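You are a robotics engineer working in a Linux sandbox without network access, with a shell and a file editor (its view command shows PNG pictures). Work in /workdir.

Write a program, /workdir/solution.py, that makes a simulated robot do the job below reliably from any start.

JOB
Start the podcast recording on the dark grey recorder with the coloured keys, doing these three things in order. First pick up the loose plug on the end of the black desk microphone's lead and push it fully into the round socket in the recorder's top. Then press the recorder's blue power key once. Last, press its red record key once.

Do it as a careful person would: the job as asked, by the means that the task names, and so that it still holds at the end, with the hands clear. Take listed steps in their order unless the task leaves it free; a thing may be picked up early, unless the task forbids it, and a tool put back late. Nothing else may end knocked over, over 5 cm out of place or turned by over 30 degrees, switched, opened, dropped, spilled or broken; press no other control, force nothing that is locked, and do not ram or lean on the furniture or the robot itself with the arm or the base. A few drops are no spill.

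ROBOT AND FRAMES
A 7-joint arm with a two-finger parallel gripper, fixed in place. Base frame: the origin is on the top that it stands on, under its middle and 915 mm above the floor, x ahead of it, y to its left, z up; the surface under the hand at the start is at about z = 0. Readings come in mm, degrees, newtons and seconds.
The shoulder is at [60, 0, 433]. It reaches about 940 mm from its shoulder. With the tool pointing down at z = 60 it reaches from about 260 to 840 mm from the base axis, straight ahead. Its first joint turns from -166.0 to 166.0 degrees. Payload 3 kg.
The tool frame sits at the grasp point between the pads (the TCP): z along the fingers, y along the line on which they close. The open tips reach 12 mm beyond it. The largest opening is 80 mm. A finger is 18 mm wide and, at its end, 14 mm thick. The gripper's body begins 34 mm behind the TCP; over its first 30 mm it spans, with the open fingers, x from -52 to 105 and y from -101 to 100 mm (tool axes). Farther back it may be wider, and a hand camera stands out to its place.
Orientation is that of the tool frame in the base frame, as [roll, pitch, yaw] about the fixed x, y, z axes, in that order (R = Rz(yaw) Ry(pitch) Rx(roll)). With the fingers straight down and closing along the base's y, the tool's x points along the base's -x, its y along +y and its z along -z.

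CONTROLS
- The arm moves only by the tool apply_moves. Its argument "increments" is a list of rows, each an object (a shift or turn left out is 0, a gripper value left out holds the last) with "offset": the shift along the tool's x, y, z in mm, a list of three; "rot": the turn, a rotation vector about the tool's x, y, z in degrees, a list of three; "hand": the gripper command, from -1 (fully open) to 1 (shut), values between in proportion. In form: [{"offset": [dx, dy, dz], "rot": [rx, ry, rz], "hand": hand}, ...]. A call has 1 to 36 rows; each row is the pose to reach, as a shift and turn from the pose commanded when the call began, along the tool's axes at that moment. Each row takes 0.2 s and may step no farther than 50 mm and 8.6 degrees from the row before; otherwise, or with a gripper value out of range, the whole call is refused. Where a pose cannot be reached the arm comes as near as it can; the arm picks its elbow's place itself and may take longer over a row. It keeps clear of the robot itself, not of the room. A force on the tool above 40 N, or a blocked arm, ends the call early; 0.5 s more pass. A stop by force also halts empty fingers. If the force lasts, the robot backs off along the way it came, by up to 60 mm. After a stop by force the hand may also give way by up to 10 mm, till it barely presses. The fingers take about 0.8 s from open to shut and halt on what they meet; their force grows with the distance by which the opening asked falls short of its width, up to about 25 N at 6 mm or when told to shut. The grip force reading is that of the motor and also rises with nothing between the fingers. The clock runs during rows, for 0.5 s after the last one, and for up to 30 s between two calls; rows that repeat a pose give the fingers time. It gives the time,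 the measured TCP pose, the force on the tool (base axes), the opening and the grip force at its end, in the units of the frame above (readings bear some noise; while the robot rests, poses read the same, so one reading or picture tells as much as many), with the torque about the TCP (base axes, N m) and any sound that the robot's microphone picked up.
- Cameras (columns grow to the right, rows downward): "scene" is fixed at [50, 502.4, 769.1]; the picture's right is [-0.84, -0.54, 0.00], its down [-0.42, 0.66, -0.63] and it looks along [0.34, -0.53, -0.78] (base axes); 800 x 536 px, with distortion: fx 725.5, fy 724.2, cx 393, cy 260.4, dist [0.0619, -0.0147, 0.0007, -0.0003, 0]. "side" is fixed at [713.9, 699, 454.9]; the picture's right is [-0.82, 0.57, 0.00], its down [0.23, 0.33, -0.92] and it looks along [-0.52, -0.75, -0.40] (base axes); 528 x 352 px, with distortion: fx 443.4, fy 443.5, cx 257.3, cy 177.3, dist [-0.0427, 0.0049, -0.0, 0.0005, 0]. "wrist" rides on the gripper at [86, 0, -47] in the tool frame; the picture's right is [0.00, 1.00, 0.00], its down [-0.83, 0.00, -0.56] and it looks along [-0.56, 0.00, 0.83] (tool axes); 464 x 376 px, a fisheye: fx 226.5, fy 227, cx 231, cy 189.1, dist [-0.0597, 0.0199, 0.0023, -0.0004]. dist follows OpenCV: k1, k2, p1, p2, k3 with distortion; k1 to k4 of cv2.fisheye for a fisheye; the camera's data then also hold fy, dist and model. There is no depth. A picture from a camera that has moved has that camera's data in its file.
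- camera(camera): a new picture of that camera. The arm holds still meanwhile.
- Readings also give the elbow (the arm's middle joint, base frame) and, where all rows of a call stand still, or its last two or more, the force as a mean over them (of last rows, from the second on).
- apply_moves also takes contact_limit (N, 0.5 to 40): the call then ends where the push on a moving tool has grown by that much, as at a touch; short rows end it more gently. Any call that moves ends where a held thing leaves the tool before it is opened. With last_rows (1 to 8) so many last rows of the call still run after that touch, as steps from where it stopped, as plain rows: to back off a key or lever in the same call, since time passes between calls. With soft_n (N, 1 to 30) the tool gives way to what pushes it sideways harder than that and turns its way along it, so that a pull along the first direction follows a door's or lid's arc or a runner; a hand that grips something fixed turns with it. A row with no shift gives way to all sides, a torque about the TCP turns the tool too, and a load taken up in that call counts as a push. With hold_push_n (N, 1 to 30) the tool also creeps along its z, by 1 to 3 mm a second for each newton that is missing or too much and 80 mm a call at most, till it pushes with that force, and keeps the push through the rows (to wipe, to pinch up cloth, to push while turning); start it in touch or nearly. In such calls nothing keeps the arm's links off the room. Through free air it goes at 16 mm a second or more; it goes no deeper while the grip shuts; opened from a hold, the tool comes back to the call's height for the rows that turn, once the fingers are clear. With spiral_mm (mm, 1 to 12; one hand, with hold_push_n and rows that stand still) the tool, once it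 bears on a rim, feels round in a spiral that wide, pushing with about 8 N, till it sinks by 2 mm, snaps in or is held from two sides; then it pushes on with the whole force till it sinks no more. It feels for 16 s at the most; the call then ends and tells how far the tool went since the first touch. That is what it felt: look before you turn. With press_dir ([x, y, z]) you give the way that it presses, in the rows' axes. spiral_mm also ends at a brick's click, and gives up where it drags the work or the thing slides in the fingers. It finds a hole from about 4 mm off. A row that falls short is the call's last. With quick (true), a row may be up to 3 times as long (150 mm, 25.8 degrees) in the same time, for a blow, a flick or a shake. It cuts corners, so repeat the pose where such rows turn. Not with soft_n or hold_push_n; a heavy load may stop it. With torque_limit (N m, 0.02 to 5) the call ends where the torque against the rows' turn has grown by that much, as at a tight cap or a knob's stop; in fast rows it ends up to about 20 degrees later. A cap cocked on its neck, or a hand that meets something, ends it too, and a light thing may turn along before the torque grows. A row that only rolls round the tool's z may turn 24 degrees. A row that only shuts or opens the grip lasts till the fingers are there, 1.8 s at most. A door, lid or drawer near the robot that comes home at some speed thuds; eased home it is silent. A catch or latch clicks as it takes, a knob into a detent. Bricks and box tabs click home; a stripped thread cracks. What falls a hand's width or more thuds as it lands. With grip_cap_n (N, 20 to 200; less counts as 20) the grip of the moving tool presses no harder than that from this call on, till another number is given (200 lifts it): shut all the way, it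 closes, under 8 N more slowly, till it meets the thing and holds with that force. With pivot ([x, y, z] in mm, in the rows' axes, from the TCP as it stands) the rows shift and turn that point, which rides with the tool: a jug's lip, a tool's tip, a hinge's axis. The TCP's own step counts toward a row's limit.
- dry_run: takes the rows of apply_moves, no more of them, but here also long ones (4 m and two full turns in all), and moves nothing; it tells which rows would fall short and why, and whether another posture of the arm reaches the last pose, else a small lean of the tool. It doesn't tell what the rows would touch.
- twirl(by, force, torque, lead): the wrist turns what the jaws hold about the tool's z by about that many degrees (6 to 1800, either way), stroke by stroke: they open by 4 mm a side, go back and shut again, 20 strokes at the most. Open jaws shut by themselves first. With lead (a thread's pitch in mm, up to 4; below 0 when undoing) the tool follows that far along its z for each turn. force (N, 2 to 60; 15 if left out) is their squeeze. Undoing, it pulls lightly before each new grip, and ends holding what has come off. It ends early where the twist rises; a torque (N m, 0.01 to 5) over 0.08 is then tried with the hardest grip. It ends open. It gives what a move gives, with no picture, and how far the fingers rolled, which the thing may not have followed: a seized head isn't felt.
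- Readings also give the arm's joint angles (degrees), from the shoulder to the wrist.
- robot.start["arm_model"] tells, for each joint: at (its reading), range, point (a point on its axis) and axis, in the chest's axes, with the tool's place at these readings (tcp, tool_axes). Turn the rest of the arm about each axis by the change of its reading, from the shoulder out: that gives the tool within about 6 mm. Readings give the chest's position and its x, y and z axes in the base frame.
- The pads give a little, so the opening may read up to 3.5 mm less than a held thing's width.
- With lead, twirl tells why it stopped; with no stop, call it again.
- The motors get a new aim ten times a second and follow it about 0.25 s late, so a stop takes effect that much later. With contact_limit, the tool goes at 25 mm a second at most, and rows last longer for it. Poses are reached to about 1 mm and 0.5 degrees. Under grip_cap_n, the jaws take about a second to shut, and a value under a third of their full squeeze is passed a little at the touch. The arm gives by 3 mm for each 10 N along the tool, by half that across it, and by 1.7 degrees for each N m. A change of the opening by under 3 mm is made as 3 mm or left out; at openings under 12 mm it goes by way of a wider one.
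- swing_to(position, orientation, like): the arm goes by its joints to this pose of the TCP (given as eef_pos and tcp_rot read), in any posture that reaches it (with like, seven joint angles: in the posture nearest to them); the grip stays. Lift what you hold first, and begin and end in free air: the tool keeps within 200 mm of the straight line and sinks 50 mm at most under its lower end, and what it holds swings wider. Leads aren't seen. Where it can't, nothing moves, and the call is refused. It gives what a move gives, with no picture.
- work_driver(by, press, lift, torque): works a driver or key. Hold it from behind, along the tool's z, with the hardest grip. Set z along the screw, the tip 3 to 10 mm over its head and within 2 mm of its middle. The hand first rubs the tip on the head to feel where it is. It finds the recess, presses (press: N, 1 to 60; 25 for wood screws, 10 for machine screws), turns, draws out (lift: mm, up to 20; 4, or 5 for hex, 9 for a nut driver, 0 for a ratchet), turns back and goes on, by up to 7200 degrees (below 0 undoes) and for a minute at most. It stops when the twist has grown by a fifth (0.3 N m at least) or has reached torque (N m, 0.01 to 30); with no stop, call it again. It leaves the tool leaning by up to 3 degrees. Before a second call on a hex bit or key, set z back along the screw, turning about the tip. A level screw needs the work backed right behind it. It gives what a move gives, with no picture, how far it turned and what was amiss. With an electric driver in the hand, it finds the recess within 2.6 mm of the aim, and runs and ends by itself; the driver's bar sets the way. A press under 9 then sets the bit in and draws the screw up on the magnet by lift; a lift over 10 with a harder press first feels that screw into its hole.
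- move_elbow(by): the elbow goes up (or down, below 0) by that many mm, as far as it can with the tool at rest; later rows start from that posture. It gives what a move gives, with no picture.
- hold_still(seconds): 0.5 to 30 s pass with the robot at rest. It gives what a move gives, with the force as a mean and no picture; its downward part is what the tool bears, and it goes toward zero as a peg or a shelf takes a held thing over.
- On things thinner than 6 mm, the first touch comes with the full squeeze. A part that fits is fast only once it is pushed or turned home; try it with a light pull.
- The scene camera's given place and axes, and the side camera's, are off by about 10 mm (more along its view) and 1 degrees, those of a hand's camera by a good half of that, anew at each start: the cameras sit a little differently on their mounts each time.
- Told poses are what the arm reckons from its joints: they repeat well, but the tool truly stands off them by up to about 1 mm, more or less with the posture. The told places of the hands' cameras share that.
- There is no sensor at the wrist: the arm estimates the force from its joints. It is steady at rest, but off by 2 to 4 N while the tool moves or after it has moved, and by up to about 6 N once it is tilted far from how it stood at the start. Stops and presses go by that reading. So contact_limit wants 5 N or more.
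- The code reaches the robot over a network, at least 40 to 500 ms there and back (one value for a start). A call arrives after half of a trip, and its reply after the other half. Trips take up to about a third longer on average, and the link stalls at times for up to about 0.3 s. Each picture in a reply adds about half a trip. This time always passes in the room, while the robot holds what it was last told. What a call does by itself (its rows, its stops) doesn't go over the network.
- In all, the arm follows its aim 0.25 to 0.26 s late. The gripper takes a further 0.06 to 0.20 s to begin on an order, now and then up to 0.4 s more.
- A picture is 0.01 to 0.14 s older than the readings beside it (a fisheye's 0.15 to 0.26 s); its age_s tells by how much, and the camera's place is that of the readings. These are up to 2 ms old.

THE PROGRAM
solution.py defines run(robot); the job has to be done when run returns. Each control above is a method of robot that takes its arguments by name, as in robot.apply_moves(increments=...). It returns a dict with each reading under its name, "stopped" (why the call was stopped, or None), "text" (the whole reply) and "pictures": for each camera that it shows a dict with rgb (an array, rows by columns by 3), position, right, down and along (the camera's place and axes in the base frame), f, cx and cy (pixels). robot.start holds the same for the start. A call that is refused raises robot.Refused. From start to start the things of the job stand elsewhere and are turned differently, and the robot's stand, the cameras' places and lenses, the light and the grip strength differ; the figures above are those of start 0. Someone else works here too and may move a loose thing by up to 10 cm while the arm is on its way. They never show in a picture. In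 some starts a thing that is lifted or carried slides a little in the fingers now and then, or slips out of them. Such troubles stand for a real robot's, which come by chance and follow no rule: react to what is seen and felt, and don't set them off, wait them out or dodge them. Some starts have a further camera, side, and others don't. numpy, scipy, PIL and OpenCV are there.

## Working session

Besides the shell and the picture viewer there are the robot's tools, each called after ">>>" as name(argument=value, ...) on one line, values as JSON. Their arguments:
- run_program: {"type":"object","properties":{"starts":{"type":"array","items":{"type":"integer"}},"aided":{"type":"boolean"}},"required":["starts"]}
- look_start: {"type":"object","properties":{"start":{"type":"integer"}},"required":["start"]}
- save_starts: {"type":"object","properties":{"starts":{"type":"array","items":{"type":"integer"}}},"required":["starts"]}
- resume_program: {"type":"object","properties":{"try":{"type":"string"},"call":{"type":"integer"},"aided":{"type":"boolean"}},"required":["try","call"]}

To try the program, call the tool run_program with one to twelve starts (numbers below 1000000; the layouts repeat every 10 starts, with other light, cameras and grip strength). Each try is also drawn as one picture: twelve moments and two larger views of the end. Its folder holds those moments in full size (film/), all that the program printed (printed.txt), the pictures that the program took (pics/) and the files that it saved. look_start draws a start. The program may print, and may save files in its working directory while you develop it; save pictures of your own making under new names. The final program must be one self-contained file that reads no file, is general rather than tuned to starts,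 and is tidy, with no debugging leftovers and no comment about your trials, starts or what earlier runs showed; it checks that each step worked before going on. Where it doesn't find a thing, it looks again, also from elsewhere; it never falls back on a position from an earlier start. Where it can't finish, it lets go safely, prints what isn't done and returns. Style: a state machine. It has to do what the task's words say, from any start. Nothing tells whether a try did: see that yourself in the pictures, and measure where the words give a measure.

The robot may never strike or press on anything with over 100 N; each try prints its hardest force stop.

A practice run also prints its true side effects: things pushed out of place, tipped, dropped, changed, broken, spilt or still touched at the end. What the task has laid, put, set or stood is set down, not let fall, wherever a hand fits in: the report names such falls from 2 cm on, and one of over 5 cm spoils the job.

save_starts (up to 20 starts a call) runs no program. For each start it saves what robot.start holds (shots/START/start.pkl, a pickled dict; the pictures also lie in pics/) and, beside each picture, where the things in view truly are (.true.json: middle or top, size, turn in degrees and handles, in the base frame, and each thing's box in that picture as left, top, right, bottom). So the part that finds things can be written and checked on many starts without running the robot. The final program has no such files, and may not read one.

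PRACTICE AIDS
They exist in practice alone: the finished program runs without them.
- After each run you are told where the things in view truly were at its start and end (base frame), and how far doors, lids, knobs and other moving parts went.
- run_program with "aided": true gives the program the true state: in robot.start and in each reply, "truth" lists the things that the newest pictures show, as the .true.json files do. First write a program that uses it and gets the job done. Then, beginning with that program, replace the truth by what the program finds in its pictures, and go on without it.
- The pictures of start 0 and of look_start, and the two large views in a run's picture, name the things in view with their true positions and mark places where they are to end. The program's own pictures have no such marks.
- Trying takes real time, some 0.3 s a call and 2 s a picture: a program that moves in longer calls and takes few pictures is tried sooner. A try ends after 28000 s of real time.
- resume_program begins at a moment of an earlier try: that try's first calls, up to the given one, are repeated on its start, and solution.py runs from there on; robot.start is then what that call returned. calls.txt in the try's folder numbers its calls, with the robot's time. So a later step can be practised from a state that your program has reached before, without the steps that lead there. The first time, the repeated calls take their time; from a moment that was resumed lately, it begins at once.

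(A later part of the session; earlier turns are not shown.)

```bash
cd /workdir; cat src/1_head.py; cat src/3_arm.py
```

```text
"""Plug the desk microphone into the podcast recorder, switch the recorder on and start recording.

Lengths are in mm and angles in degrees. A "heading" is the direction, seen from above, of the tool's
x axis, which is the side of the hand that carries the camera.
"""
import contextlib
import itertools
import math
from collections import Counter, namedtuple

import cv2
import numpy as np
from scipy.ndimage import gaussian_filter1d
from scipy.optimize import least_squares
from scipy.spatial.transform import Rotation

# The recorder in its own frame: x to the operator's right, y towards its back, z up from the desk.
RECORDER_HALF = np.array([125.0, 95.0])
PANEL_Z = 43.0
KEY_Z = 46.0
KEY_RADIUS = 12.0
KEYS = {"power": (95, -18), "record": (15, -60), "play": (95, -60), "erase": (15, -18), "stop": (55, -60)}
KEYS_MIDDLE = (55, -39, KEY_Z)
SOCKET = (-90, 55)
RIM_Z = 61.0
SEAT_Z = 45.0
FADERS = ((-90, -62), (-45, -62))
BACK_ROW = 215.0

# Round bodies: places along their sides, as (height, radius, change of radius with height), and the
# height of a shoulder above which they look lighter.
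Shape = namedtuple("Shape", "foot_radius stations shoulder", defaults=[None])
PLUG_RADIUS = 9.5
PLUG_LENGTH = 50.0
PLUG_SHOULDER = 35.0
PLUG = Shape(PLUG_RADIUS, [(h, PLUG_RADIUS, 0) for h in (3, 7, 11, 15, 20, 25, 30)]
             + [(h, PLUG_RADIUS - 0.3 * (h - PLUG_SHOULDER), -0.3) for h in (38, 42, 46)])
HELD_PLUG = Shape(PLUG_RADIUS, [(h, PLUG_RADIUS, 0) for h in (2, 4, 6, 8, 10, 12, 14, 16)], PLUG_SHOULDER)
MICROPHONE = Shape(55, [(5, 55, 0), (45, 7.5, 0), (62, 7.5, 0), (100, 16, 0.2), (128, 21, 0.12),
                        (152, 24, 0.1), (195, 29, 0), (212, 29, 0)])
MICROPHONE_TOP = 237.0
LEAD_RADIUS = 3.0
LEAD_LENGTH = 500.0

# The robot. The wrist can't turn through the heading that is WRIST_GAP left of straight out from the shoulder.
SHOULDER = np.array([60.0, 0.0, 433.0])
STAND = ((-220, -132, 0), (145, 215, 100))
WRIST_GAP = 45.0
WRIST_BEHIND, WRIST_ASIDE = 207.0, 88.0
WRIST_REACH = (235.0, 690.0)
FULL_OPENING = 80.0
GRIP_HEIGHT = 33.0
TRAVEL_HEIGHTS = (170, 225, 285)
MOST_RISK = 30.0

UP = np.array([0.0, 0.0, 1.0])

Pose = namedtuple("Pose", "p R")
Plug = namedtuple("Plug", "foot axis quality")


# ---------------------------------------------------------------------------------------- geometry

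def unit(v):
    return v / np.maximum(np.linalg.norm(v, axis=-1, keepdims=True), 1e-9)


def dot(a, b):
    return np.sum(a * b, axis=-1)


def turn(rotation_vector):
    return Rotation.from_rotvec(rotation_vector, degrees=True).as_matrix()


def turn_between(start, end):
    """The rotation vector, in the axes of start, that leads to end."""
    return Rotation.from_matrix(start.T @ end).as_rotvec(degrees=True)


def level(bearing):
    """The level unit vector with this bearing."""
    a = np.radians(bearing)
    return np.stack([np.cos(a), np.sin(a), np.zeros_like(a)], axis=-1)


def bearing_of(v):
    return math.degrees(math.atan2(v[1], v[0]))


def wrap(angle):
    return (angle + 180) % 360 - 180


def angle_between(a, b):
    return math.degrees(math.acos(np.clip(unit(a) @ unit(b), -1, 1)))


def at_height(p, z):
    return np.array([p[0], p[1], z], float)


def hand_axes(heading, tilt=0.0):
    """Fingers down; a positive tilt raises the camera's side, so that the wrist leans away from it."""
    return turn([0, 0, heading]) @ np.diag([1.0, -1.0, -1.0]) @ turn([0, tilt, 0])


def box_distance(points, low, high):
    beyond = np.maximum(np.asarray(low) - points, points - np.asarray(high))
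    return np.linalg.norm(np.maximum(beyond, 0), axis=-1) + np.minimum(beyond.max(axis=-1), 0)


def post_distance(points, place, low, high):
    nearest = np.c_[np.tile(place[:2], (len(points), 1)), np.clip(points[:, 2], low, high)]
    return np.linalg.norm(points - nearest, axis=-1)


class Recorder:
    """The recorder's place on the desk."""

    def __init__(self, x, y, yaw):
        self.origin = np.array([x, y, 0.0])
        self.yaw = yaw
        self.axes = turn([0, 0, yaw])

    def point(self, x, y, z):
        return self.origin + self.axes @ np.array([x, y, z], float)

    def local(self, points):
        return (points - self.origin) @ self.axes

    def key(self, name):
        return self.point(*KEYS[name], KEY_Z)

    def floor_under(self, points):
        """The height of what a thing at these places would rest on."""
        on_top = np.all(np.abs(self.local(points)[..., :2]) < RECORDER_HALF, axis=-1)
        return np.where(on_top, PANEL_Z, 0.0)




# --------------------------------------------------------------------------------------------- arm

class Blocked(Exception):
    """A move that should have been free was cut short."""


class NoWay(Blocked):
    """None of the options for a move is within reach and clear of things."""


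def heading_and_lean(pose):
    """The pose's heading, counted within the range of the wrist's last joint, and the rest of its turn."""
    gap = bearing_of(pose.p - SHOULDER) + WRIST_GAP
    heading = gap + (bearing_of(pose.R[:, 1]) + 90 - gap) % 360
    return heading, turn_between(hand_axes(heading), pose.R)


def join(poses, step=35.0):
    """The rows that lead in straight lines from the first pose through the others."""
    path = []
    for start, end in zip(poses, poses[1:]):
        (h0, lean0), (h1, lean1) = heading_and_lean(start), heading_and_lean(end)
        if angle_between(start.R[:, 1], end.R[:, 1]) < 20:
            h1 = h0 + wrap(h1 - h0)
        swing = math.hypot(h1 - h0, np.linalg.norm(lean1 - lean0))
        count = math.ceil(max(np.linalg.norm(end.p - start.p) / step, swing / 7) - 0.02)
        for share in np.linspace(0, 1, count + 1)[1:]:
            path.append(Pose(start.p + share * (end.p - start.p),
                             hand_axes(h0 + share * (h1 - h0)) @ turn(lean0 + share * (lean1 - lean0))))
    return path or [poses[-1]]


def shifted(pose, shift):
    return Pose(pose.p + shift, pose.R)


def turned_about(pose, point, rotation_vector):
    """The pose after a turn, given in its own axes, about a point."""
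    axes = pose.R @ turn(rotation_vector)
    return Pose(point + axes @ ((pose.p - point) @ pose.R), axes)


def within_reach(pose, pivot=None):
    """The pose, leaned just so far that the wrist is neither too near to the shoulder nor too far from it."""
    out = unit((pose.p - SHOULDER) * [1, 1, 0])
    for lean in sorted(range(-30, 41), key=abs):
        leaned = turned_about(pose, pose.p if pivot is None else pivot, lean * np.cross(UP, out) @ pose.R)
        fingers = leaned.R[:, 2]
        wrist = leaned.p - WRIST_BEHIND * fingers - WRIST_ASIDE * unit(out - fingers * (out @ fingers))
        if WRIST_REACH[0] < np.linalg.norm(wrist - SHOULDER) < WRIST_REACH[1]:
            return leaned
    return pose


def grasp_pose(plug, toward, pitch, floor):
    """The hand's pose with the plug between its pads, or None if there is no such pose.

    With no pitch the fingers point along the plug and the camera is on its side toward; with some, the wrist
    leans away from that side. The fingertips stay clear of the floor now and of the socket's rim later.
    """
    across = np.cross(toward, plug.axis)
    if np.linalg.norm(across) < 0.5:
        return None
    across = unit(across)
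    axes = np.c_[np.cross(across, -plug.axis), across, -plug.axis] @ turn([0, pitch, 0])
    if axes[2, 2] > -0.7:
        return None
    crossing = plug.foot + GRIP_HEIGHT * plug.axis
    lowest_tip = crossing[2] + 12 * axes[2, 2] - 9 * abs(axes[2, 0])
    return Pose(crossing + max(floor + 2 - lowest_tip, 0) * axes[:, 2] / axes[2, 2], axes)


def raised(pose, height):
    """The pose over this one at a height, or the pose itself if it is about as high already."""
    return pose if pose.p[2] > height - 8 else within_reach(Pose(at_height(pose.p, height), pose.R))


class Arm:
    """The robot's moves and its latest readings."""

    def __init__(self, robot):
        self.robot = robot
        self.hand = -1.0
        self.sounds = []
        self.read(robot.start)

    def read(self, reply):
        axes = Rotation.from_euler("xyz", reply["tcp_rot"], degrees=True).as_matrix()
        self.pose = Pose(np.array(reply["eef_pos"], float), axes)
        self.joints = np.array(reply["joint angles"], float)
        self.opening = reply["gripper_width"]
        if reply.get("heard"):
            self.sounds.append(str(reply["heard"]))

    def heard(self, sound, since):
        return any(sound in entry for entry in self.sounds[since:])

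    def order(self, control, **arguments):
        """Use one of the robot's controls; returns why it stopped early, or None."""
        try:
            reply = control(**arguments)
        except self.robot.Refused as refusal:
            raise Blocked(refusal) from refusal
        self.read(reply)
        return reply["stopped"]

    def call(self, path, **options):
        """Go through the poses in one call; returns why it stopped early, or None."""
        rows = [{"offset": ((pose.p - self.pose.p) @ self.pose.R).tolist(),
                 "rot": turn_between(self.pose.R, pose.R).tolist(), "hand": self.hand} for pose in path]
        return self.order(self.robot.apply_moves, increments=rows, **options)

    def follow(self, path, tolerance=4.0, **options):
        """Go along a path that should be free, and come to rest at its end."""
        for part in np.array_split(np.arange(len(path)), math.ceil(len(path) / 20)):
            rows = [path[i] for i in part]
            stop = self.call(rows + rows[-1:] * (2 if part[-1] == len(path) - 1 else 0), **options)
            if stop:
                raise Blocked(stop)
        if np.linalg.norm(self.pose.p - path[-1].p) > tolerance:
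            stop = self.call(join([self.pose, path[-1]], 10) + path[-1:] * 2, **options)
            if stop or np.linalg.norm(self.pose.p - path[-1].p) > 12:
                raise Blocked(stop or "a pose is out of reach")

    def move(self, *poses, step=35.0, **options):
        self.follow(join([self.pose, *poses], step), **options)

    def swing(self, goal, joints):
        """Go to a pose by the joints, ending in the given posture."""
        angles = Rotation.from_matrix(goal.R).as_euler("xyz", degrees=True)
        stop = self.order(self.robot.swing_to, position=goal.p.tolist(), orientation=angles.tolist(),
                          like=joints.tolist())
        if stop:
            raise Blocked(stop)

    def grip(self, opening):
        hand = 1 - 2 * opening / FULL_OPENING
        if hand != self.hand:
            self.hand = hand
            self.call([self.pose] * 3)

    def holds_plug(self):
        return self.hand == 1 and abs(self.opening - 2 * PLUG_RADIUS + 1) < 3.5


class Linkage:
    """The arm's kinematics, and its bulk as a set of spheres."""

    # Spheres in the tool's frame, as x, y, z and radius. The fingers aren't among them.
    HAND = np.array([(x, y, -44, 10) for x in (-20, 20) for y in (-91, -45, 0, 45, 91)]
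                    + [(-42, 0, -44, 10), (60, 0, -44, 10), (95, -15, -44, 10), (95, 15, -44, 10), (72, 0, -68, 33),
                       (0, -66, -72, 35), (0, 66, -72, 35), (0, 0, -125, 52), (0, 0, -200, 55)], float)

    def __init__(self, start):
        model = start["arm_model"]
        chest, axes = np.array(start["chest position"]), np.array(start["chest axes"])
        self.zero = np.array(model["at"])
        self.limits = np.array(model["range"]).T + [[2], [-2]]
        self.points = chest + np.array(model["point"]) @ axes
        self.axes = unit(np.array(model["axis"]) @ axes)
        self.tool = Pose(chest + np.array(model["tcp"]) @ axes, (np.array(model["tool_axes"]) @ axes).T)

    def forward(self, joints):
        """The tool's pose, and a point on each joint's axis with its direction."""
        rotation, shift = np.eye(3), np.zeros(3)
        points, axes = [], []
        for point, axis, own in zip(self.points, self.axes, turn(self.axes * (joints - self.zero)[:, None])):
            points.append(rotation @ point + shift)
            axes.append(rotation @ axis)
            shift = shift + rotation @ (point - own @ point)
            rotation = rotation @ own
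        return Pose(rotation @ self.tool.p + shift, rotation @ self.tool.R), np.array(points), np.array(axes)

    def track(self, joints, goal):
        """The joint angles that reach a nearby pose with least motion, and by how much they miss it."""
        for _ in range(10):
            tool, points, axes = self.forward(joints)
            miss = np.r_[(goal.p - tool.p) / 1000, np.radians(tool.R @ turn_between(tool.R, goal.R))]
            if np.linalg.norm(miss) < 1e-3:
                break
            jacobian = np.r_[np.cross(axes, tool.p - points).T / 1000, axes.T]
            change = jacobian.T @ np.linalg.solve(jacobian @ jacobian.T + 4e-4 * np.eye(6), miss)
            joints = np.clip(joints + np.degrees(change) / max(1, 2 * np.abs(change).max()), *self.limits)
        return joints, 1000 * np.linalg.norm(miss)

    def track_all(self, joints, path):
        """The joint angles at the start of a path and at each of its poses, and the worst miss."""
        postures, worst = [joints], 0.0
        for pose in path:
            joints, miss = self.track(joints, pose)
            postures.append(joints)
            worst = max(worst, miss)
        return postures, worst

    def posture(self, goal):
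        """The joint angles that reach a pose with the elbow up and the forearm little twisted, and their miss."""
        bearing = bearing_of(goal.p - SHOULDER)
        joints = np.array([bearing, 10, 0, 145, 0, 25, 180 + bearing - heading_and_lean(goal)[0]])
        for untwist in (1, 0.5, 0.7, 1):
            joints, miss = self.track(joints * [1, 1, untwist, 1, untwist, 1, 1], goal)
        return joints, miss

    def spheres(self, joints):
        """The centres and radii of the spheres that make up the hand and the forearm."""
        tool, points, axes = self.forward(joints)
        elbow, wrist, bulge = points[3], points[4], axes[5]
        forearm = [wrist + share * (elbow - wrist) + aside * bulge
                   for share, aside in ((0, 0), (0, 75), (0.2, 70), (0.4, 45), (0.6, 15), (0.8, 0))]
        return np.r_[tool.p + self.HAND[:, :3] @ tool.R.T, forearm], np.r_[self.HAND[:, 3], [57] * len(forearm)]


class Planner:
    """Chooses poses and ways that the arm can reach and that keep it clear of the things on the desk."""

    MARGINS = np.array([4, 15, 15, 4, 8, 15, 35])

    def __init__(self, arm, start):
        self.arm = arm
        self.linkage = Linkage(start)
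        self.recorder = None
        self.microphone = None

    def clearances(self, centres, radii):
        """The spheres' distances from the desk, stand, column, recorder, its knobs, back row and microphone."""
        far = np.full(len(centres), 1000.0)
        gaps = [centres[:, 2], box_distance(centres, *STAND), post_distance(centres, SHOULDER, 0, SHOULDER[2]) - 80]
        if self.recorder is None:
            gaps += [far] * 3
        else:
            local = self.recorder.local(centres)
            knobs = [post_distance(local, place, 0, RIM_Z - 13) - 13 for place in (SOCKET, *FADERS)]
            gaps += [box_distance(local, [*-RECORDER_HALF, 0], [*RECORDER_HALF, KEY_Z]), np.min(knobs, axis=0),
                     BACK_ROW - local[:, 1]]
        gaps.append(far if self.microphone is None
                    else post_distance(centres, self.microphone, 0, MICROPHONE_TOP - 25) - 29)
        return (np.array(gaps) - radii).min(axis=1)

    def room_for(self, pose, opening):
        """How far the hand, with its fingers this far apart, would be from the nearest thing."""
        fingers = [(0, side * (opening / 2 + y), z, 8) for side in (-1, 1) for y, z in ((7, 4), (13, -18))]
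        spheres = np.r_[fingers, self.linkage.HAND]
        return self.clearances(pose.p + spheres[:, :3] @ pose.R.T, spheres[:, 3]).min()

    def risk(self, postures, miss):
        """By how much, in all, the arm would come too near to things in these postures or miss its poses."""
        gaps = np.array([self.clearances(*self.linkage.spheres(joints)) for joints in postures])
        cost = np.maximum(self.MARGINS - gaps, 0) + 5 * np.maximum(-gaps, 0)
        allowed = np.where(cost[0] > 0, 1.1 * cost[0] + 3, 0)
        return np.maximum(cost.max(axis=0) - allowed, cost[-1]).sum() + 3 * max(miss - 2, 0)

    def straight_way(self, poses):
        """The risk of going through the poses in straight lines, and that way."""
        return self.risk(*self.linkage.track_all(self.arm.joints, join([self.arm.pose, *poses]))), None

    def high_way(self, poses):
        """The least risky way to the first pose by rising, swinging and coming down; the rest go straight on."""
        ways = []
        for height in TRAVEL_HEIGHTS:
            leave, arrive = raised(self.arm.pose, height), raised(poses[0], height)
            rising, miss_up = self.linkage.track_all(self.arm.joints, join([self.arm.pose, leave]))
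            joints, miss_over = self.linkage.posture(arrive)
            swinging = list(np.linspace(rising[-1], joints, 2 + int(np.abs(joints - rising[-1]).max() / 10)))
            sinking, miss_down = self.linkage.track_all(joints, join([arrive, *poses]))
            lowest = min(self.linkage.forward(posture)[0].p[2] for posture in swinging)
            risk = self.risk(rising + swinging + sinking, max(miss_up, miss_over, miss_down))
            ways.append((risk + max(TRAVEL_HEIGHTS[0] - 15 - lowest, 0), (leave, arrive, joints)))
            if ways[-1][0] < 1:
                break
        return min(ways, key=lambda way: way[0])

    def choose(self, options, way_for):
        """The best of several options, each a drawback and a list of poses; returns its poses and its way."""
        best = (math.inf, None, None)
        for drawback, poses in sorted(options, key=lambda option: option[0]):
            if drawback >= best[0]:
                break
            risk, way = way_for(poses)
            if risk < MOST_RISK and drawback + risk < best[0]:
                best = (drawback + risk, poses, way)
        if best[1] is None:
            raise NoWay("there is no free way")
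        return best[1:]

    def best_straight(self, options):
        """The poses of the best option to go through in straight lines."""
        return self.choose(options, self.straight_way)[0]

    def go_straight(self, options):
        """Go straight to the first pose of the best option if that is possible, else over everything."""
        try:
            poses = self.best_straight(options)
        except NoWay:
            return self.go(options)
        self.arm.move(poses[0], step=20)
        return poses

    def go(self, options):
        """Go over everything to the first pose of the best option, and return that option's poses."""
        poses, (leave, arrive, joints) = self.choose(options, self.high_way)
        if leave is not self.arm.pose:
            self.arm.move(leave, step=25)
        self.arm.swing(arrive, joints)
        if arrive is not poses[0]:
            self.arm.move(poses[0], step=25)
        return poses


class Eyes:
    """The cameras, with what is known of their errors."""

    def __init__(self, robot, arm):
        self.robot, self.arm = robot, arm
        pictures = robot.start["pictures"]
        self.fixed = [name for name in pictures if name != "wrist"]
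        camera = View("wrist", pictures["wrist"]).told
        self.mount = Pose((camera.p - arm.pose.p) @ arm.pose.R, arm.pose.R.T @ camera.R)
        self.errors = {}

    def view(self, camera, picture):
        view = View(camera, picture, self.mount if camera == "wrist" else None, self.arm.opening)
        view.correct(self.errors.get(camera, np.zeros(6)))
        return view

    def look(self, camera="wrist"):
        return self.view(camera, self.robot.camera(camera=camera)["pictures"][camera])

    def look_from_afar(self):
        return [self.look(camera) for camera in self.fixed]
```

```bash
cd /workdir; cat src/4_job.py
```

```text
# --------------------------------------------------------------------------------------------- job

class Job:
    """A state machine: each state does one step, checks it, and returns the state that comes next."""

    STEPS = {"plug": "plug in the microphone", "power": "press the power key", "record": "press the record key"}
    MOST_VISITS = 10
    CARRY_RADIUS = 245.0
    # Seen from the recorder, the lead should leave the seated plug towards the back, away from the keys.
    LEAD_AT_SOCKET = 40.0

    def __init__(self, robot):
        self.arm = Arm(robot)
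        self.eyes = Eyes(robot, self.arm)
        self.planner = Planner(self.arm, robot.start)
        self.views = [self.eyes.view(camera, picture) for camera, picture in robot.start["pictures"].items()]
        self.visits = Counter()
        self.done = set()
        self.candidates = []
        self.plug = None
        self.lead = None
        self.grip = None
        self.lead_in_hand = 0.0
        self.picked_at = None
        self.misses = 0
        self.sounds_before = 0

    @property
    def recorder(self):
        return self.planner.recorder

    @property
    def microphone(self):
        return self.planner.microphone

    def run(self):
        state = self.find_recorder
        while state is not None:
            self.visits[state] += 1
            if self.visits[state] > self.MOST_VISITS:
                state = self.give_up
            try:
                state = state()
            except Blocked as reason:
                print(f"Interrupted in {state.__name__}: {reason}")
                state = self.recover

    # Looking

    def look_at(self, point, heading, distance, tilt=0.0):
        """Take a wrist picture with a point in its middle, from about this heading."""
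        options = []
        for aside, farther in itertools.product((0, 20, -20, 45, -45, 90, -90, 135, -135), (0, 60, 130)):
            axes = hand_axes(heading + aside, tilt)
            eye = point - (distance + farther) * axes @ self.eyes.mount.R[:, 2]
            pose = within_reach(Pose(eye - axes @ self.eyes.mount.p, axes), point)
            options.append((abs(aside) / 5 + farther / 10, [pose]))
        self.planner.go(options)
        return self.eyes.look()

    def sight_keys(self, view):
        """The recorder's rough place in a view and the pixels of its keys, or None."""
        guess = spot_recorder(view, self.recorder.origin, 350) or self.recorder
        pixels = measure_keys(view, guess)
        return (guess, pixels) if len(pixels) >= 3 else None

    def track_recorder(self, view):
        """Measure the recorder's place anew; returns whether it has moved, or None if it isn't seen."""
        sighting = self.sight_keys(view)
        if sighting is None:
            return None
        recorder, _, misfit = fit_recorder([(view, sighting[1])], sighting[0], self.eyes.errors)
        if misfit > 2:
            return None
        self.moved = np.linalg.norm(recorder.point(*SOCKET, 0) - self.recorder.point(*SOCKET, 0))
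        if self.moved > 3:
            self.planner.recorder = recorder
        return self.moved > 3

    def track_microphone(self, views):
        place = find_microphone(views, self.recorder, self.microphone, 128)
        if place is not None and np.linalg.norm(place - self.microphone) > 20:
            self.planner.microphone = place

    # Handling the plug

    def foot_height(self):
        return (self.arm.pose.p + self.arm.pose.R @ self.grip.foot)[2]

    def socket_heading(self):
        return self.recorder.yaw + np.clip(self.LEAD_AT_SOCKET - self.lead_in_hand, -10, 70)

    def stand_off(self):
        """The pose from which the held plug shows against a bare part of the panel, with the keys in view."""
        heading = self.socket_heading()
        return Pose(self.recorder.point(-31, 40, 110) + 41 * level(heading), hand_axes(heading))

    def carry_to(self, goal):
        """Carry the plug round the microphone, high enough for the lead to clear the recorder but stay slack."""
        start, microphone = self.arm.pose, self.microphone
        first, last = bearing_of(start.p - microphone), bearing_of(goal.p - microphone)
        back = bearing_of(self.recorder.point(-10, 38, 0) - microphone)
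        h0, h1 = heading_and_lean(start)[0], heading_and_lean(goal)[0]
        options = []
        for wider, lower in itertools.product((0, 30, -30), (0, 35, 70)):
            poses = []
            for share in np.linspace(0, 1, 7):
                bearing = first + share * (wrap(last - first) - 10)
                height = np.interp(wrap(bearing - back), (-10, 20, 45, 100), (170, 235, 245, 185))
                place = microphone + (self.CARRY_RADIUS + wider) * level(bearing)
                poses.append(within_reach(Pose(at_height(place, max(height - lower, 150)),
                                               hand_axes(h0 + share * (h1 - h0)))))
            options.append((abs(wider) / 6 + lower / 7, poses + [goal]))
        self.arm.move(*self.planner.best_straight(options), step=25)

    def push_home(self, spiral):
        """Push the plug down, feeling for the hole; returns whether it has snapped in."""
        self.arm.call([self.arm.pose] * 5, hold_push_n=24, spiral_mm=spiral, press_dir=(-UP @ self.arm.pose.R).tolist())
        return self.arm.heard("snap", self.sounds_before)

    def leave_plug(self):
        """Open the fingers and draw them up and back, away from the lead."""
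        self.arm.grip(FULL_OPENING)
        start = self.arm.pose
        back = -unit(start.R[:, 0] * [1, 1, 0])
        steps = (14 * UP + 6 * back, 40 * UP + 40 * back, 100 * UP + 40 * back)
        self.arm.move(*(within_reach(shifted(start, step)) for step in steps), step=12)

    def put_back(self):
        with contextlib.suppress(Blocked):
            self.arm.move(raised(self.arm.pose, 140), step=20)
            self.carry_to(within_reach(shifted(self.picked_at, 50 * UP)))
            self.arm.move(shifted(self.picked_at, 15 * UP), step=10)
        drop = self.foot_height() - self.recorder.floor_under(self.arm.pose.p) + 5
        self.arm.call([shifted(self.arm.pose, -share * drop * UP) for share in np.linspace(0, 1, 21)[1:]],
                      contact_limit=7)
        self.leave_plug()

    def press(self, name):
        """Press a key once with the shut fingertips."""
        tries = self.visits[getattr(self, f"press_{name}")] - 1
        spot = self.recorder.key(name) + (6 * level(self.recorder.yaw - 90 * tries) if tries > 1 else 0)
        options = []
        for heading, tilt in itertools.product((-60, -40, -20, -85, -120, -140, 0, 40), (0, 12, 22, 32)):
            axes = hand_axes(self.recorder.yaw + heading, tilt)
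            touch = Pose(spot - axes @ [-9 if tilt else 0, 0, 12], axes)
            options.append((abs(heading + 55) / 10 + abs(tilt - 12) / 4,
                            [within_reach(shifted(touch, 110 * UP)), shifted(touch, 40 * UP), touch]))
        self.arm.grip(0)
        _, near, touch = self.planner.go(options)
        moved = self.track_recorder(self.eyes.look())
        if moved is None or moved:
            return self.check
        self.arm.move(near, shifted(touch, 9 * UP), step=20, tolerance=1)
        since = len(self.arm.sounds)
        heights = (*np.arange(8.5, -5.1, -0.5), -5, 5, 15)
        self.arm.call([shifted(touch, height * UP) for height in heights], contact_limit=11 + 2 * tries, last_rows=2)
        if self.arm.heard("click", since):
            self.done.add(name)
        self.arm.move(near)
        return self.next_step() if name in self.done else self.check

    def next_step(self):
        if self.arm.heard("pop", self.sounds_before):
            return self.check
        if "power" not in self.done:
            return self.press_power
        return self.press_record if "record" not in self.done else self.finish

    # States

    def find_recorder(self):
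        self.planner.recorder = next(filter(None, map(spot_recorder, self.views)), None)
        if self.recorder is None:
            sweep = (30, 30, -90, -30, 60)[self.visits[self.find_recorder] % 5 - 1]
            bearing = bearing_of(self.arm.pose.p - SHOULDER) + sweep
            lookout = Pose(at_height(SHOULDER + 400 * level(bearing), 300), hand_axes(bearing + 180))
            self.arm.move(raised(self.arm.pose, 280), lookout, contact_limit=12)
            self.views = self.eyes.look_from_afar() + [self.eyes.look()]
            return self.find_recorder
        front = self.recorder.point(0, -110, max(self.arm.pose.p[2], 275))
        self.arm.move(within_reach(Pose(front, self.arm.pose.R)))
        return self.survey

    def survey(self):
        """Measure the recorder's place and the cameras' errors from several sides, and find the microphone."""
        views, afar, sightings = [], [], []
        aside = (0, 20, -20)[(self.visits[self.survey] - 1) % 3]
        self.arm.grip(FULL_OPENING)
        for point, heading, distance, tilt in (((60, -110, 0), -90, 370, 20), ((-25, -30, KEY_Z), -140, 205, 0),
                                               ((10, 35, KEY_Z), 15, 200, 15), ((40, -110, KEY_Z), 20, 205, 0)):
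            views.append(self.look_at(self.recorder.point(*point), self.recorder.yaw + heading + aside, distance, tilt))
            sighting = self.sight_keys(views[-1])
            if sighting:
                self.planner.recorder = sighting[0]
                sightings.append((views[-1], sighting[1]))
            if len(views) == 1:
                afar = self.eyes.look_from_afar()
                self.planner.microphone = find_microphone(afar + views, self.recorder, self.recorder.origin, 400)
        afar += self.eyes.look_from_afar()
        self.views = afar + views
        if not sightings:
            return self.find_recorder
        recorder, errors, misfit = fit_recorder(sightings, self.recorder, self.eyes.errors, ["wrist"])
        if len(sightings) < 3 or misfit > 1.5:
            return self.survey
        for view in afar:
            sighting = self.sight_keys(view)
            if sighting:
                _, errors, _ = fit_recorder(sightings + [(view, sighting[1])], recorder, errors, [view.camera])
        self.planner.recorder, self.eyes.errors = recorder, errors
        for view in self.views:
            view.correct(errors.get(view.camera, np.zeros(6)))
        self.planner.microphone = find_microphone(self.views, recorder, recorder.origin, 400)
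        if self.microphone is None:
            return self.survey
        return self.check if "plug" in self.done else self.find_plug

    def find_plug(self):
        self.arm.grip(FULL_OPENING)
        if not self.views:
            aside = 35 * (self.visits[self.find_plug] % 3 - 1)
            for point, heading in (((-20, 0, 0), -60), ((90, -220, 0), -120)):
                self.views.append(self.look_at(self.recorder.point(*point), self.recorder.yaw + heading + aside, 350, 20))
                self.views += self.eyes.look_from_afar()
            self.track_recorder(self.views[0])
            self.track_microphone(self.views)
        self.candidates = plug_candidates(self.views, self.recorder, self.microphone, self.microphone, LEAD_LENGTH, 3)
        self.views = []
        return self.inspect_plug

    def inspect_plug(self):
        """Look closely at the likeliest place, and measure the plug and its lead if they are there."""
        if not self.candidates:
            return self.find_plug
        guess = self.candidates.pop(0)
        middle = guess.foot + 25 * guess.axis
        toward = bearing_of(self.microphone - middle)
        try:
            views = [self.look_at(middle, heading, distance, tilt) for heading, distance, tilt in
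                     ((bearing_of(SHOULDER - middle), 220, 30), (toward - 50, 190, 0), (toward + 40, 190, 0))]
        except NoWay:
            return self.inspect_plug
        found = []
        for guess in plug_candidates(views, self.recorder, self.microphone, middle, 130, 2):
            plug = fit_resting_plug(views, guess, self.recorder)
            lead, lead_score = trace_lead(views, plug, self.recorder)
            dark = np.mean([darkness(view, PLUG, plug.foot, plug.axis, 2) for view in views])
            found.append((plug.quality + 0.5 * (dark + lead_score), plug, lead, dark, lead_score))
        self.found = [(f[0], f[1].quality, f[3], f[4]) for f in found]
        score, plug, lead, _, _ = max(found, key=lambda entry: entry[0], default=(0, None, None, 0, 0))
        if score < 1.15:
            return self.inspect_plug
        if np.linalg.norm(plug.foot + 25 * plug.axis - middle) > 45:
            self.candidates.insert(0, plug)
            return self.inspect_plug
        self.plug, self.lead = plug, lead
        self.track_microphone(views + self.eyes.look_from_afar())
        return self.grasp

    def grasp(self):
        """Take the plug so that the hand clears the bend of its lead, and the lead doesn't hide it from the camera."""
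        plug, floor = self.plug, self.recorder.floor_under(self.plug.foot)
        near, far = lead_bearings(plug, self.lead)
        standing = plug.axis[2] > 0.7
        ways = [(pitch / 5, -UP, pitch) for pitch in (15, 30, 45, 55, 62, 68, 75, 82, 90)]
        for aside, pitch in itertools.product(range(-110, 111, 10) if standing else (), (15, 25, 5, 35)):
            low, high = sorted([-aside, wrap(far - near) - aside])
            in_the_way = max(abs(aside) - 25, 0) / 4 + max(20 - max(low, -high), 0) / 5
            ways.append((in_the_way + abs(pitch - 15) / 5, level(near + aside), pitch))
        approach = plug.axis if standing else UP
        options = []
        for drawback, toward, pitch in ways:
            around = grasp_pose(plug, toward, pitch, floor)
            if around is not None and self.planner.room_for(around, 28) > 0:
                options.append((drawback, [within_reach(shifted(around, 90 * approach)),
                                           shifted(around, 15 * approach), around]))
        _, over, around = self.planner.go(options)
        self.dark = darkness(self.eyes.look(), PLUG, plug.foot, plug.axis, 2)
        self.candidates = [plug]
        if self.dark < 0.25:
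            return self.inspect_plug
        widths = (60, 45) if standing else (40,)
        self.arm.grip(next((width for width in widths if self.planner.room_for(over, width) > 3), 28))
        self.arm.move(over, step=15, tolerance=1.2)
        self.arm.grip(26)
        self.arm.move(around, step=5)
        self.arm.grip(0)
        if not self.arm.holds_plug():
            self.leave_plug()
            return self.inspect_plug
        self.picked_at, self.misses = self.arm.pose, 0
        self.grip = Plug((plug.foot - self.picked_at.p) @ self.picked_at.R, plug.axis @ self.picked_at.R, 0)
        bend = (self.lead[-6] - plug.foot) @ self.picked_at.R @ turn([0, -pitch_of(self.grip), 0])
        self.lead_in_hand = -bearing_of(bend)
        self.bearings = near, far, bearing_of(self.picked_at.R[:, 0])
        return self.lift

    def lift(self):
        start = self.arm.pose
        out = (start.p - self.microphone) * [1, 1, 0]
        slack = np.clip(np.linalg.norm(out) - self.CARRY_RADIUS, 0, 25) * unit(out)
        self.arm.move(within_reach(shifted(start, 50 * UP - slack)), step=12)
        self.grip = fit_held_plug(self.eyes.look(), self.grip)
        return self.carry if self.arm.holds_plug() else self.recover

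    def carry(self):
        self.carry_to(self.stand_off())
        return self.aim if self.arm.holds_plug() else self.recover

    def aim(self):
        """Measure the recorder's place and how the plug sits in the fingers, just before the one goes into the other."""
        self.planner.go_straight([(0, [self.stand_off()])])
        view = self.eyes.look()
        moved = self.track_recorder(view)
        if moved is None:
            self.arm.move(within_reach(Pose(self.recorder.point(-10, -20, 170), hand_axes(self.recorder.yaw + 10))))
            moved = self.track_recorder(self.eyes.look())
        if moved is None:
            return self.set_down
        if moved:
            self.arm.move(raised(self.arm.pose, 150))
            return self.aim
        self.grip = fit_held_plug(view, self.grip)
        return self.insert

    def insert(self):
        options = []
        for aside, slant in itertools.product((0, -20, 20, -45, 40, 60, -70, 80, 100), (0, -4, -8)):
            axes = hand_axes(self.socket_heading() + aside, pitch_of(self.grip) + slant)
            seated = Pose(self.recorder.point(*SOCKET, SEAT_Z) - axes @ self.grip.foot, axes)
            options.append((abs(aside) / 5 - slant, [shifted(seated, rise * UP) for rise in (38, 20, 0)]))
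        try:
            _, above, _ = self.planner.go_straight(options)
        except NoWay:
            return self.set_down
        self.eyes.look()
        self.arm.move(above, step=9, tolerance=0.8)
        self.sounds_before = len(self.arm.sounds)
        if self.push_home(5 if self.misses == 0 else 8):
            return self.release
        if not self.arm.holds_plug():
            return self.recover
        return self.rock if self.foot_height() < RIM_Z - 4 else self.withdraw

    def rock(self):
        """The plug is in the socket's mouth but jams: rock it, pushing at each slant, and go on where it gives."""
        slant, targets = 0, [-6, 6, -12, 12]
        for _ in range(5):
            target, height = targets.pop(0), self.foot_height()
            mouth = self.recorder.point(*SOCKET, RIM_Z - 4)
            swings = np.linspace(0, target - slant, math.ceil(abs(target - slant) / 2) + 1)[1:]
            self.arm.call([turned_about(self.arm.pose, mouth, [0, swing, 0]) for swing in swings])
            slant = target
            if self.push_home(1):
                return self.release
            if not self.arm.holds_plug():
                return self.recover
            if self.foot_height() < height - 1.5 and abs(slant) < 15:
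                targets = [slant + math.copysign(6, slant)] + [other for other in targets if other * slant < 0]
            if not targets:
                break
        return self.withdraw

    def withdraw(self):
        self.misses += 1
        self.arm.move(shifted(self.arm.pose, (RIM_Z + 22 - self.foot_height()) * UP), step=8)
        if not self.arm.holds_plug():
            return self.recover
        return self.aim if self.misses < 3 else self.set_down

    def set_down(self):
        """Put the plug back where it was, to take it anew."""
        self.put_back()
        self.candidates, self.views = [], []
        return self.survey

    def release(self):
        self.done.add("plug")
        self.sounds_before, self.misses = len(self.arm.sounds), 0
        self.leave_plug()
        return self.check

    def check(self):
        """See that the plug sits in the socket, and where the recorder and the microphone are now."""
        aside = (0, 30, -30)[(self.visits[self.check] - 1) % 3]
        self.arm.grip(FULL_OPENING)
        view = self.look_at(self.recorder.point(-30, 20, 70), self.recorder.yaw - 70 + aside, 200)
        moved = self.track_recorder(view)
        if moved is None:
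            return self.survey
        self.track_microphone([view] + self.eyes.look_from_afar())
        self.misses = 0 if socket_filled(view, self.recorder) else self.misses + 1
        if self.arm.heard("pop", self.sounds_before) or self.misses == 2:
            self.done.discard("plug")
            self.views = []
            return self.find_plug
        return self.check if self.misses else self.next_step()

    def press_power(self):
        return self.press("power")

    def press_record(self):
        return self.press("record")

    def recover(self):
        """Get clear after a move was cut short, and take stock."""
        if self.arm.holds_plug():
            self.arm.move(within_reach(shifted(self.arm.pose, 30 * UP)), step=10)
            return self.carry if self.visits[self.recover] % 2 else self.set_down
        if self.recorder is None:
            return self.find_recorder
        self.arm.move(raised(self.arm.pose, TRAVEL_HEIGHTS[0]), step=15)
        return self.survey

    def finish(self):
        self.look_at(self.recorder.point(0, -20, PANEL_Z), self.recorder.yaw - 70, 280, 10)
        print("The microphone is plugged in, and the power key and the record key have each been pressed once.")

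    def give_up(self):
        with contextlib.suppress(Blocked):
            if self.arm.holds_plug():
                self.put_back()
        with contextlib.suppress(Blocked):
            self.arm.move(raised(self.arm.pose, TRAVEL_HEIGHTS[0]), step=15)
        print("Not done: " + ", ".join(text for step, text in self.STEPS.items() if step not in self.done) + ".")


def run(robot):
    Job(robot).run()
```

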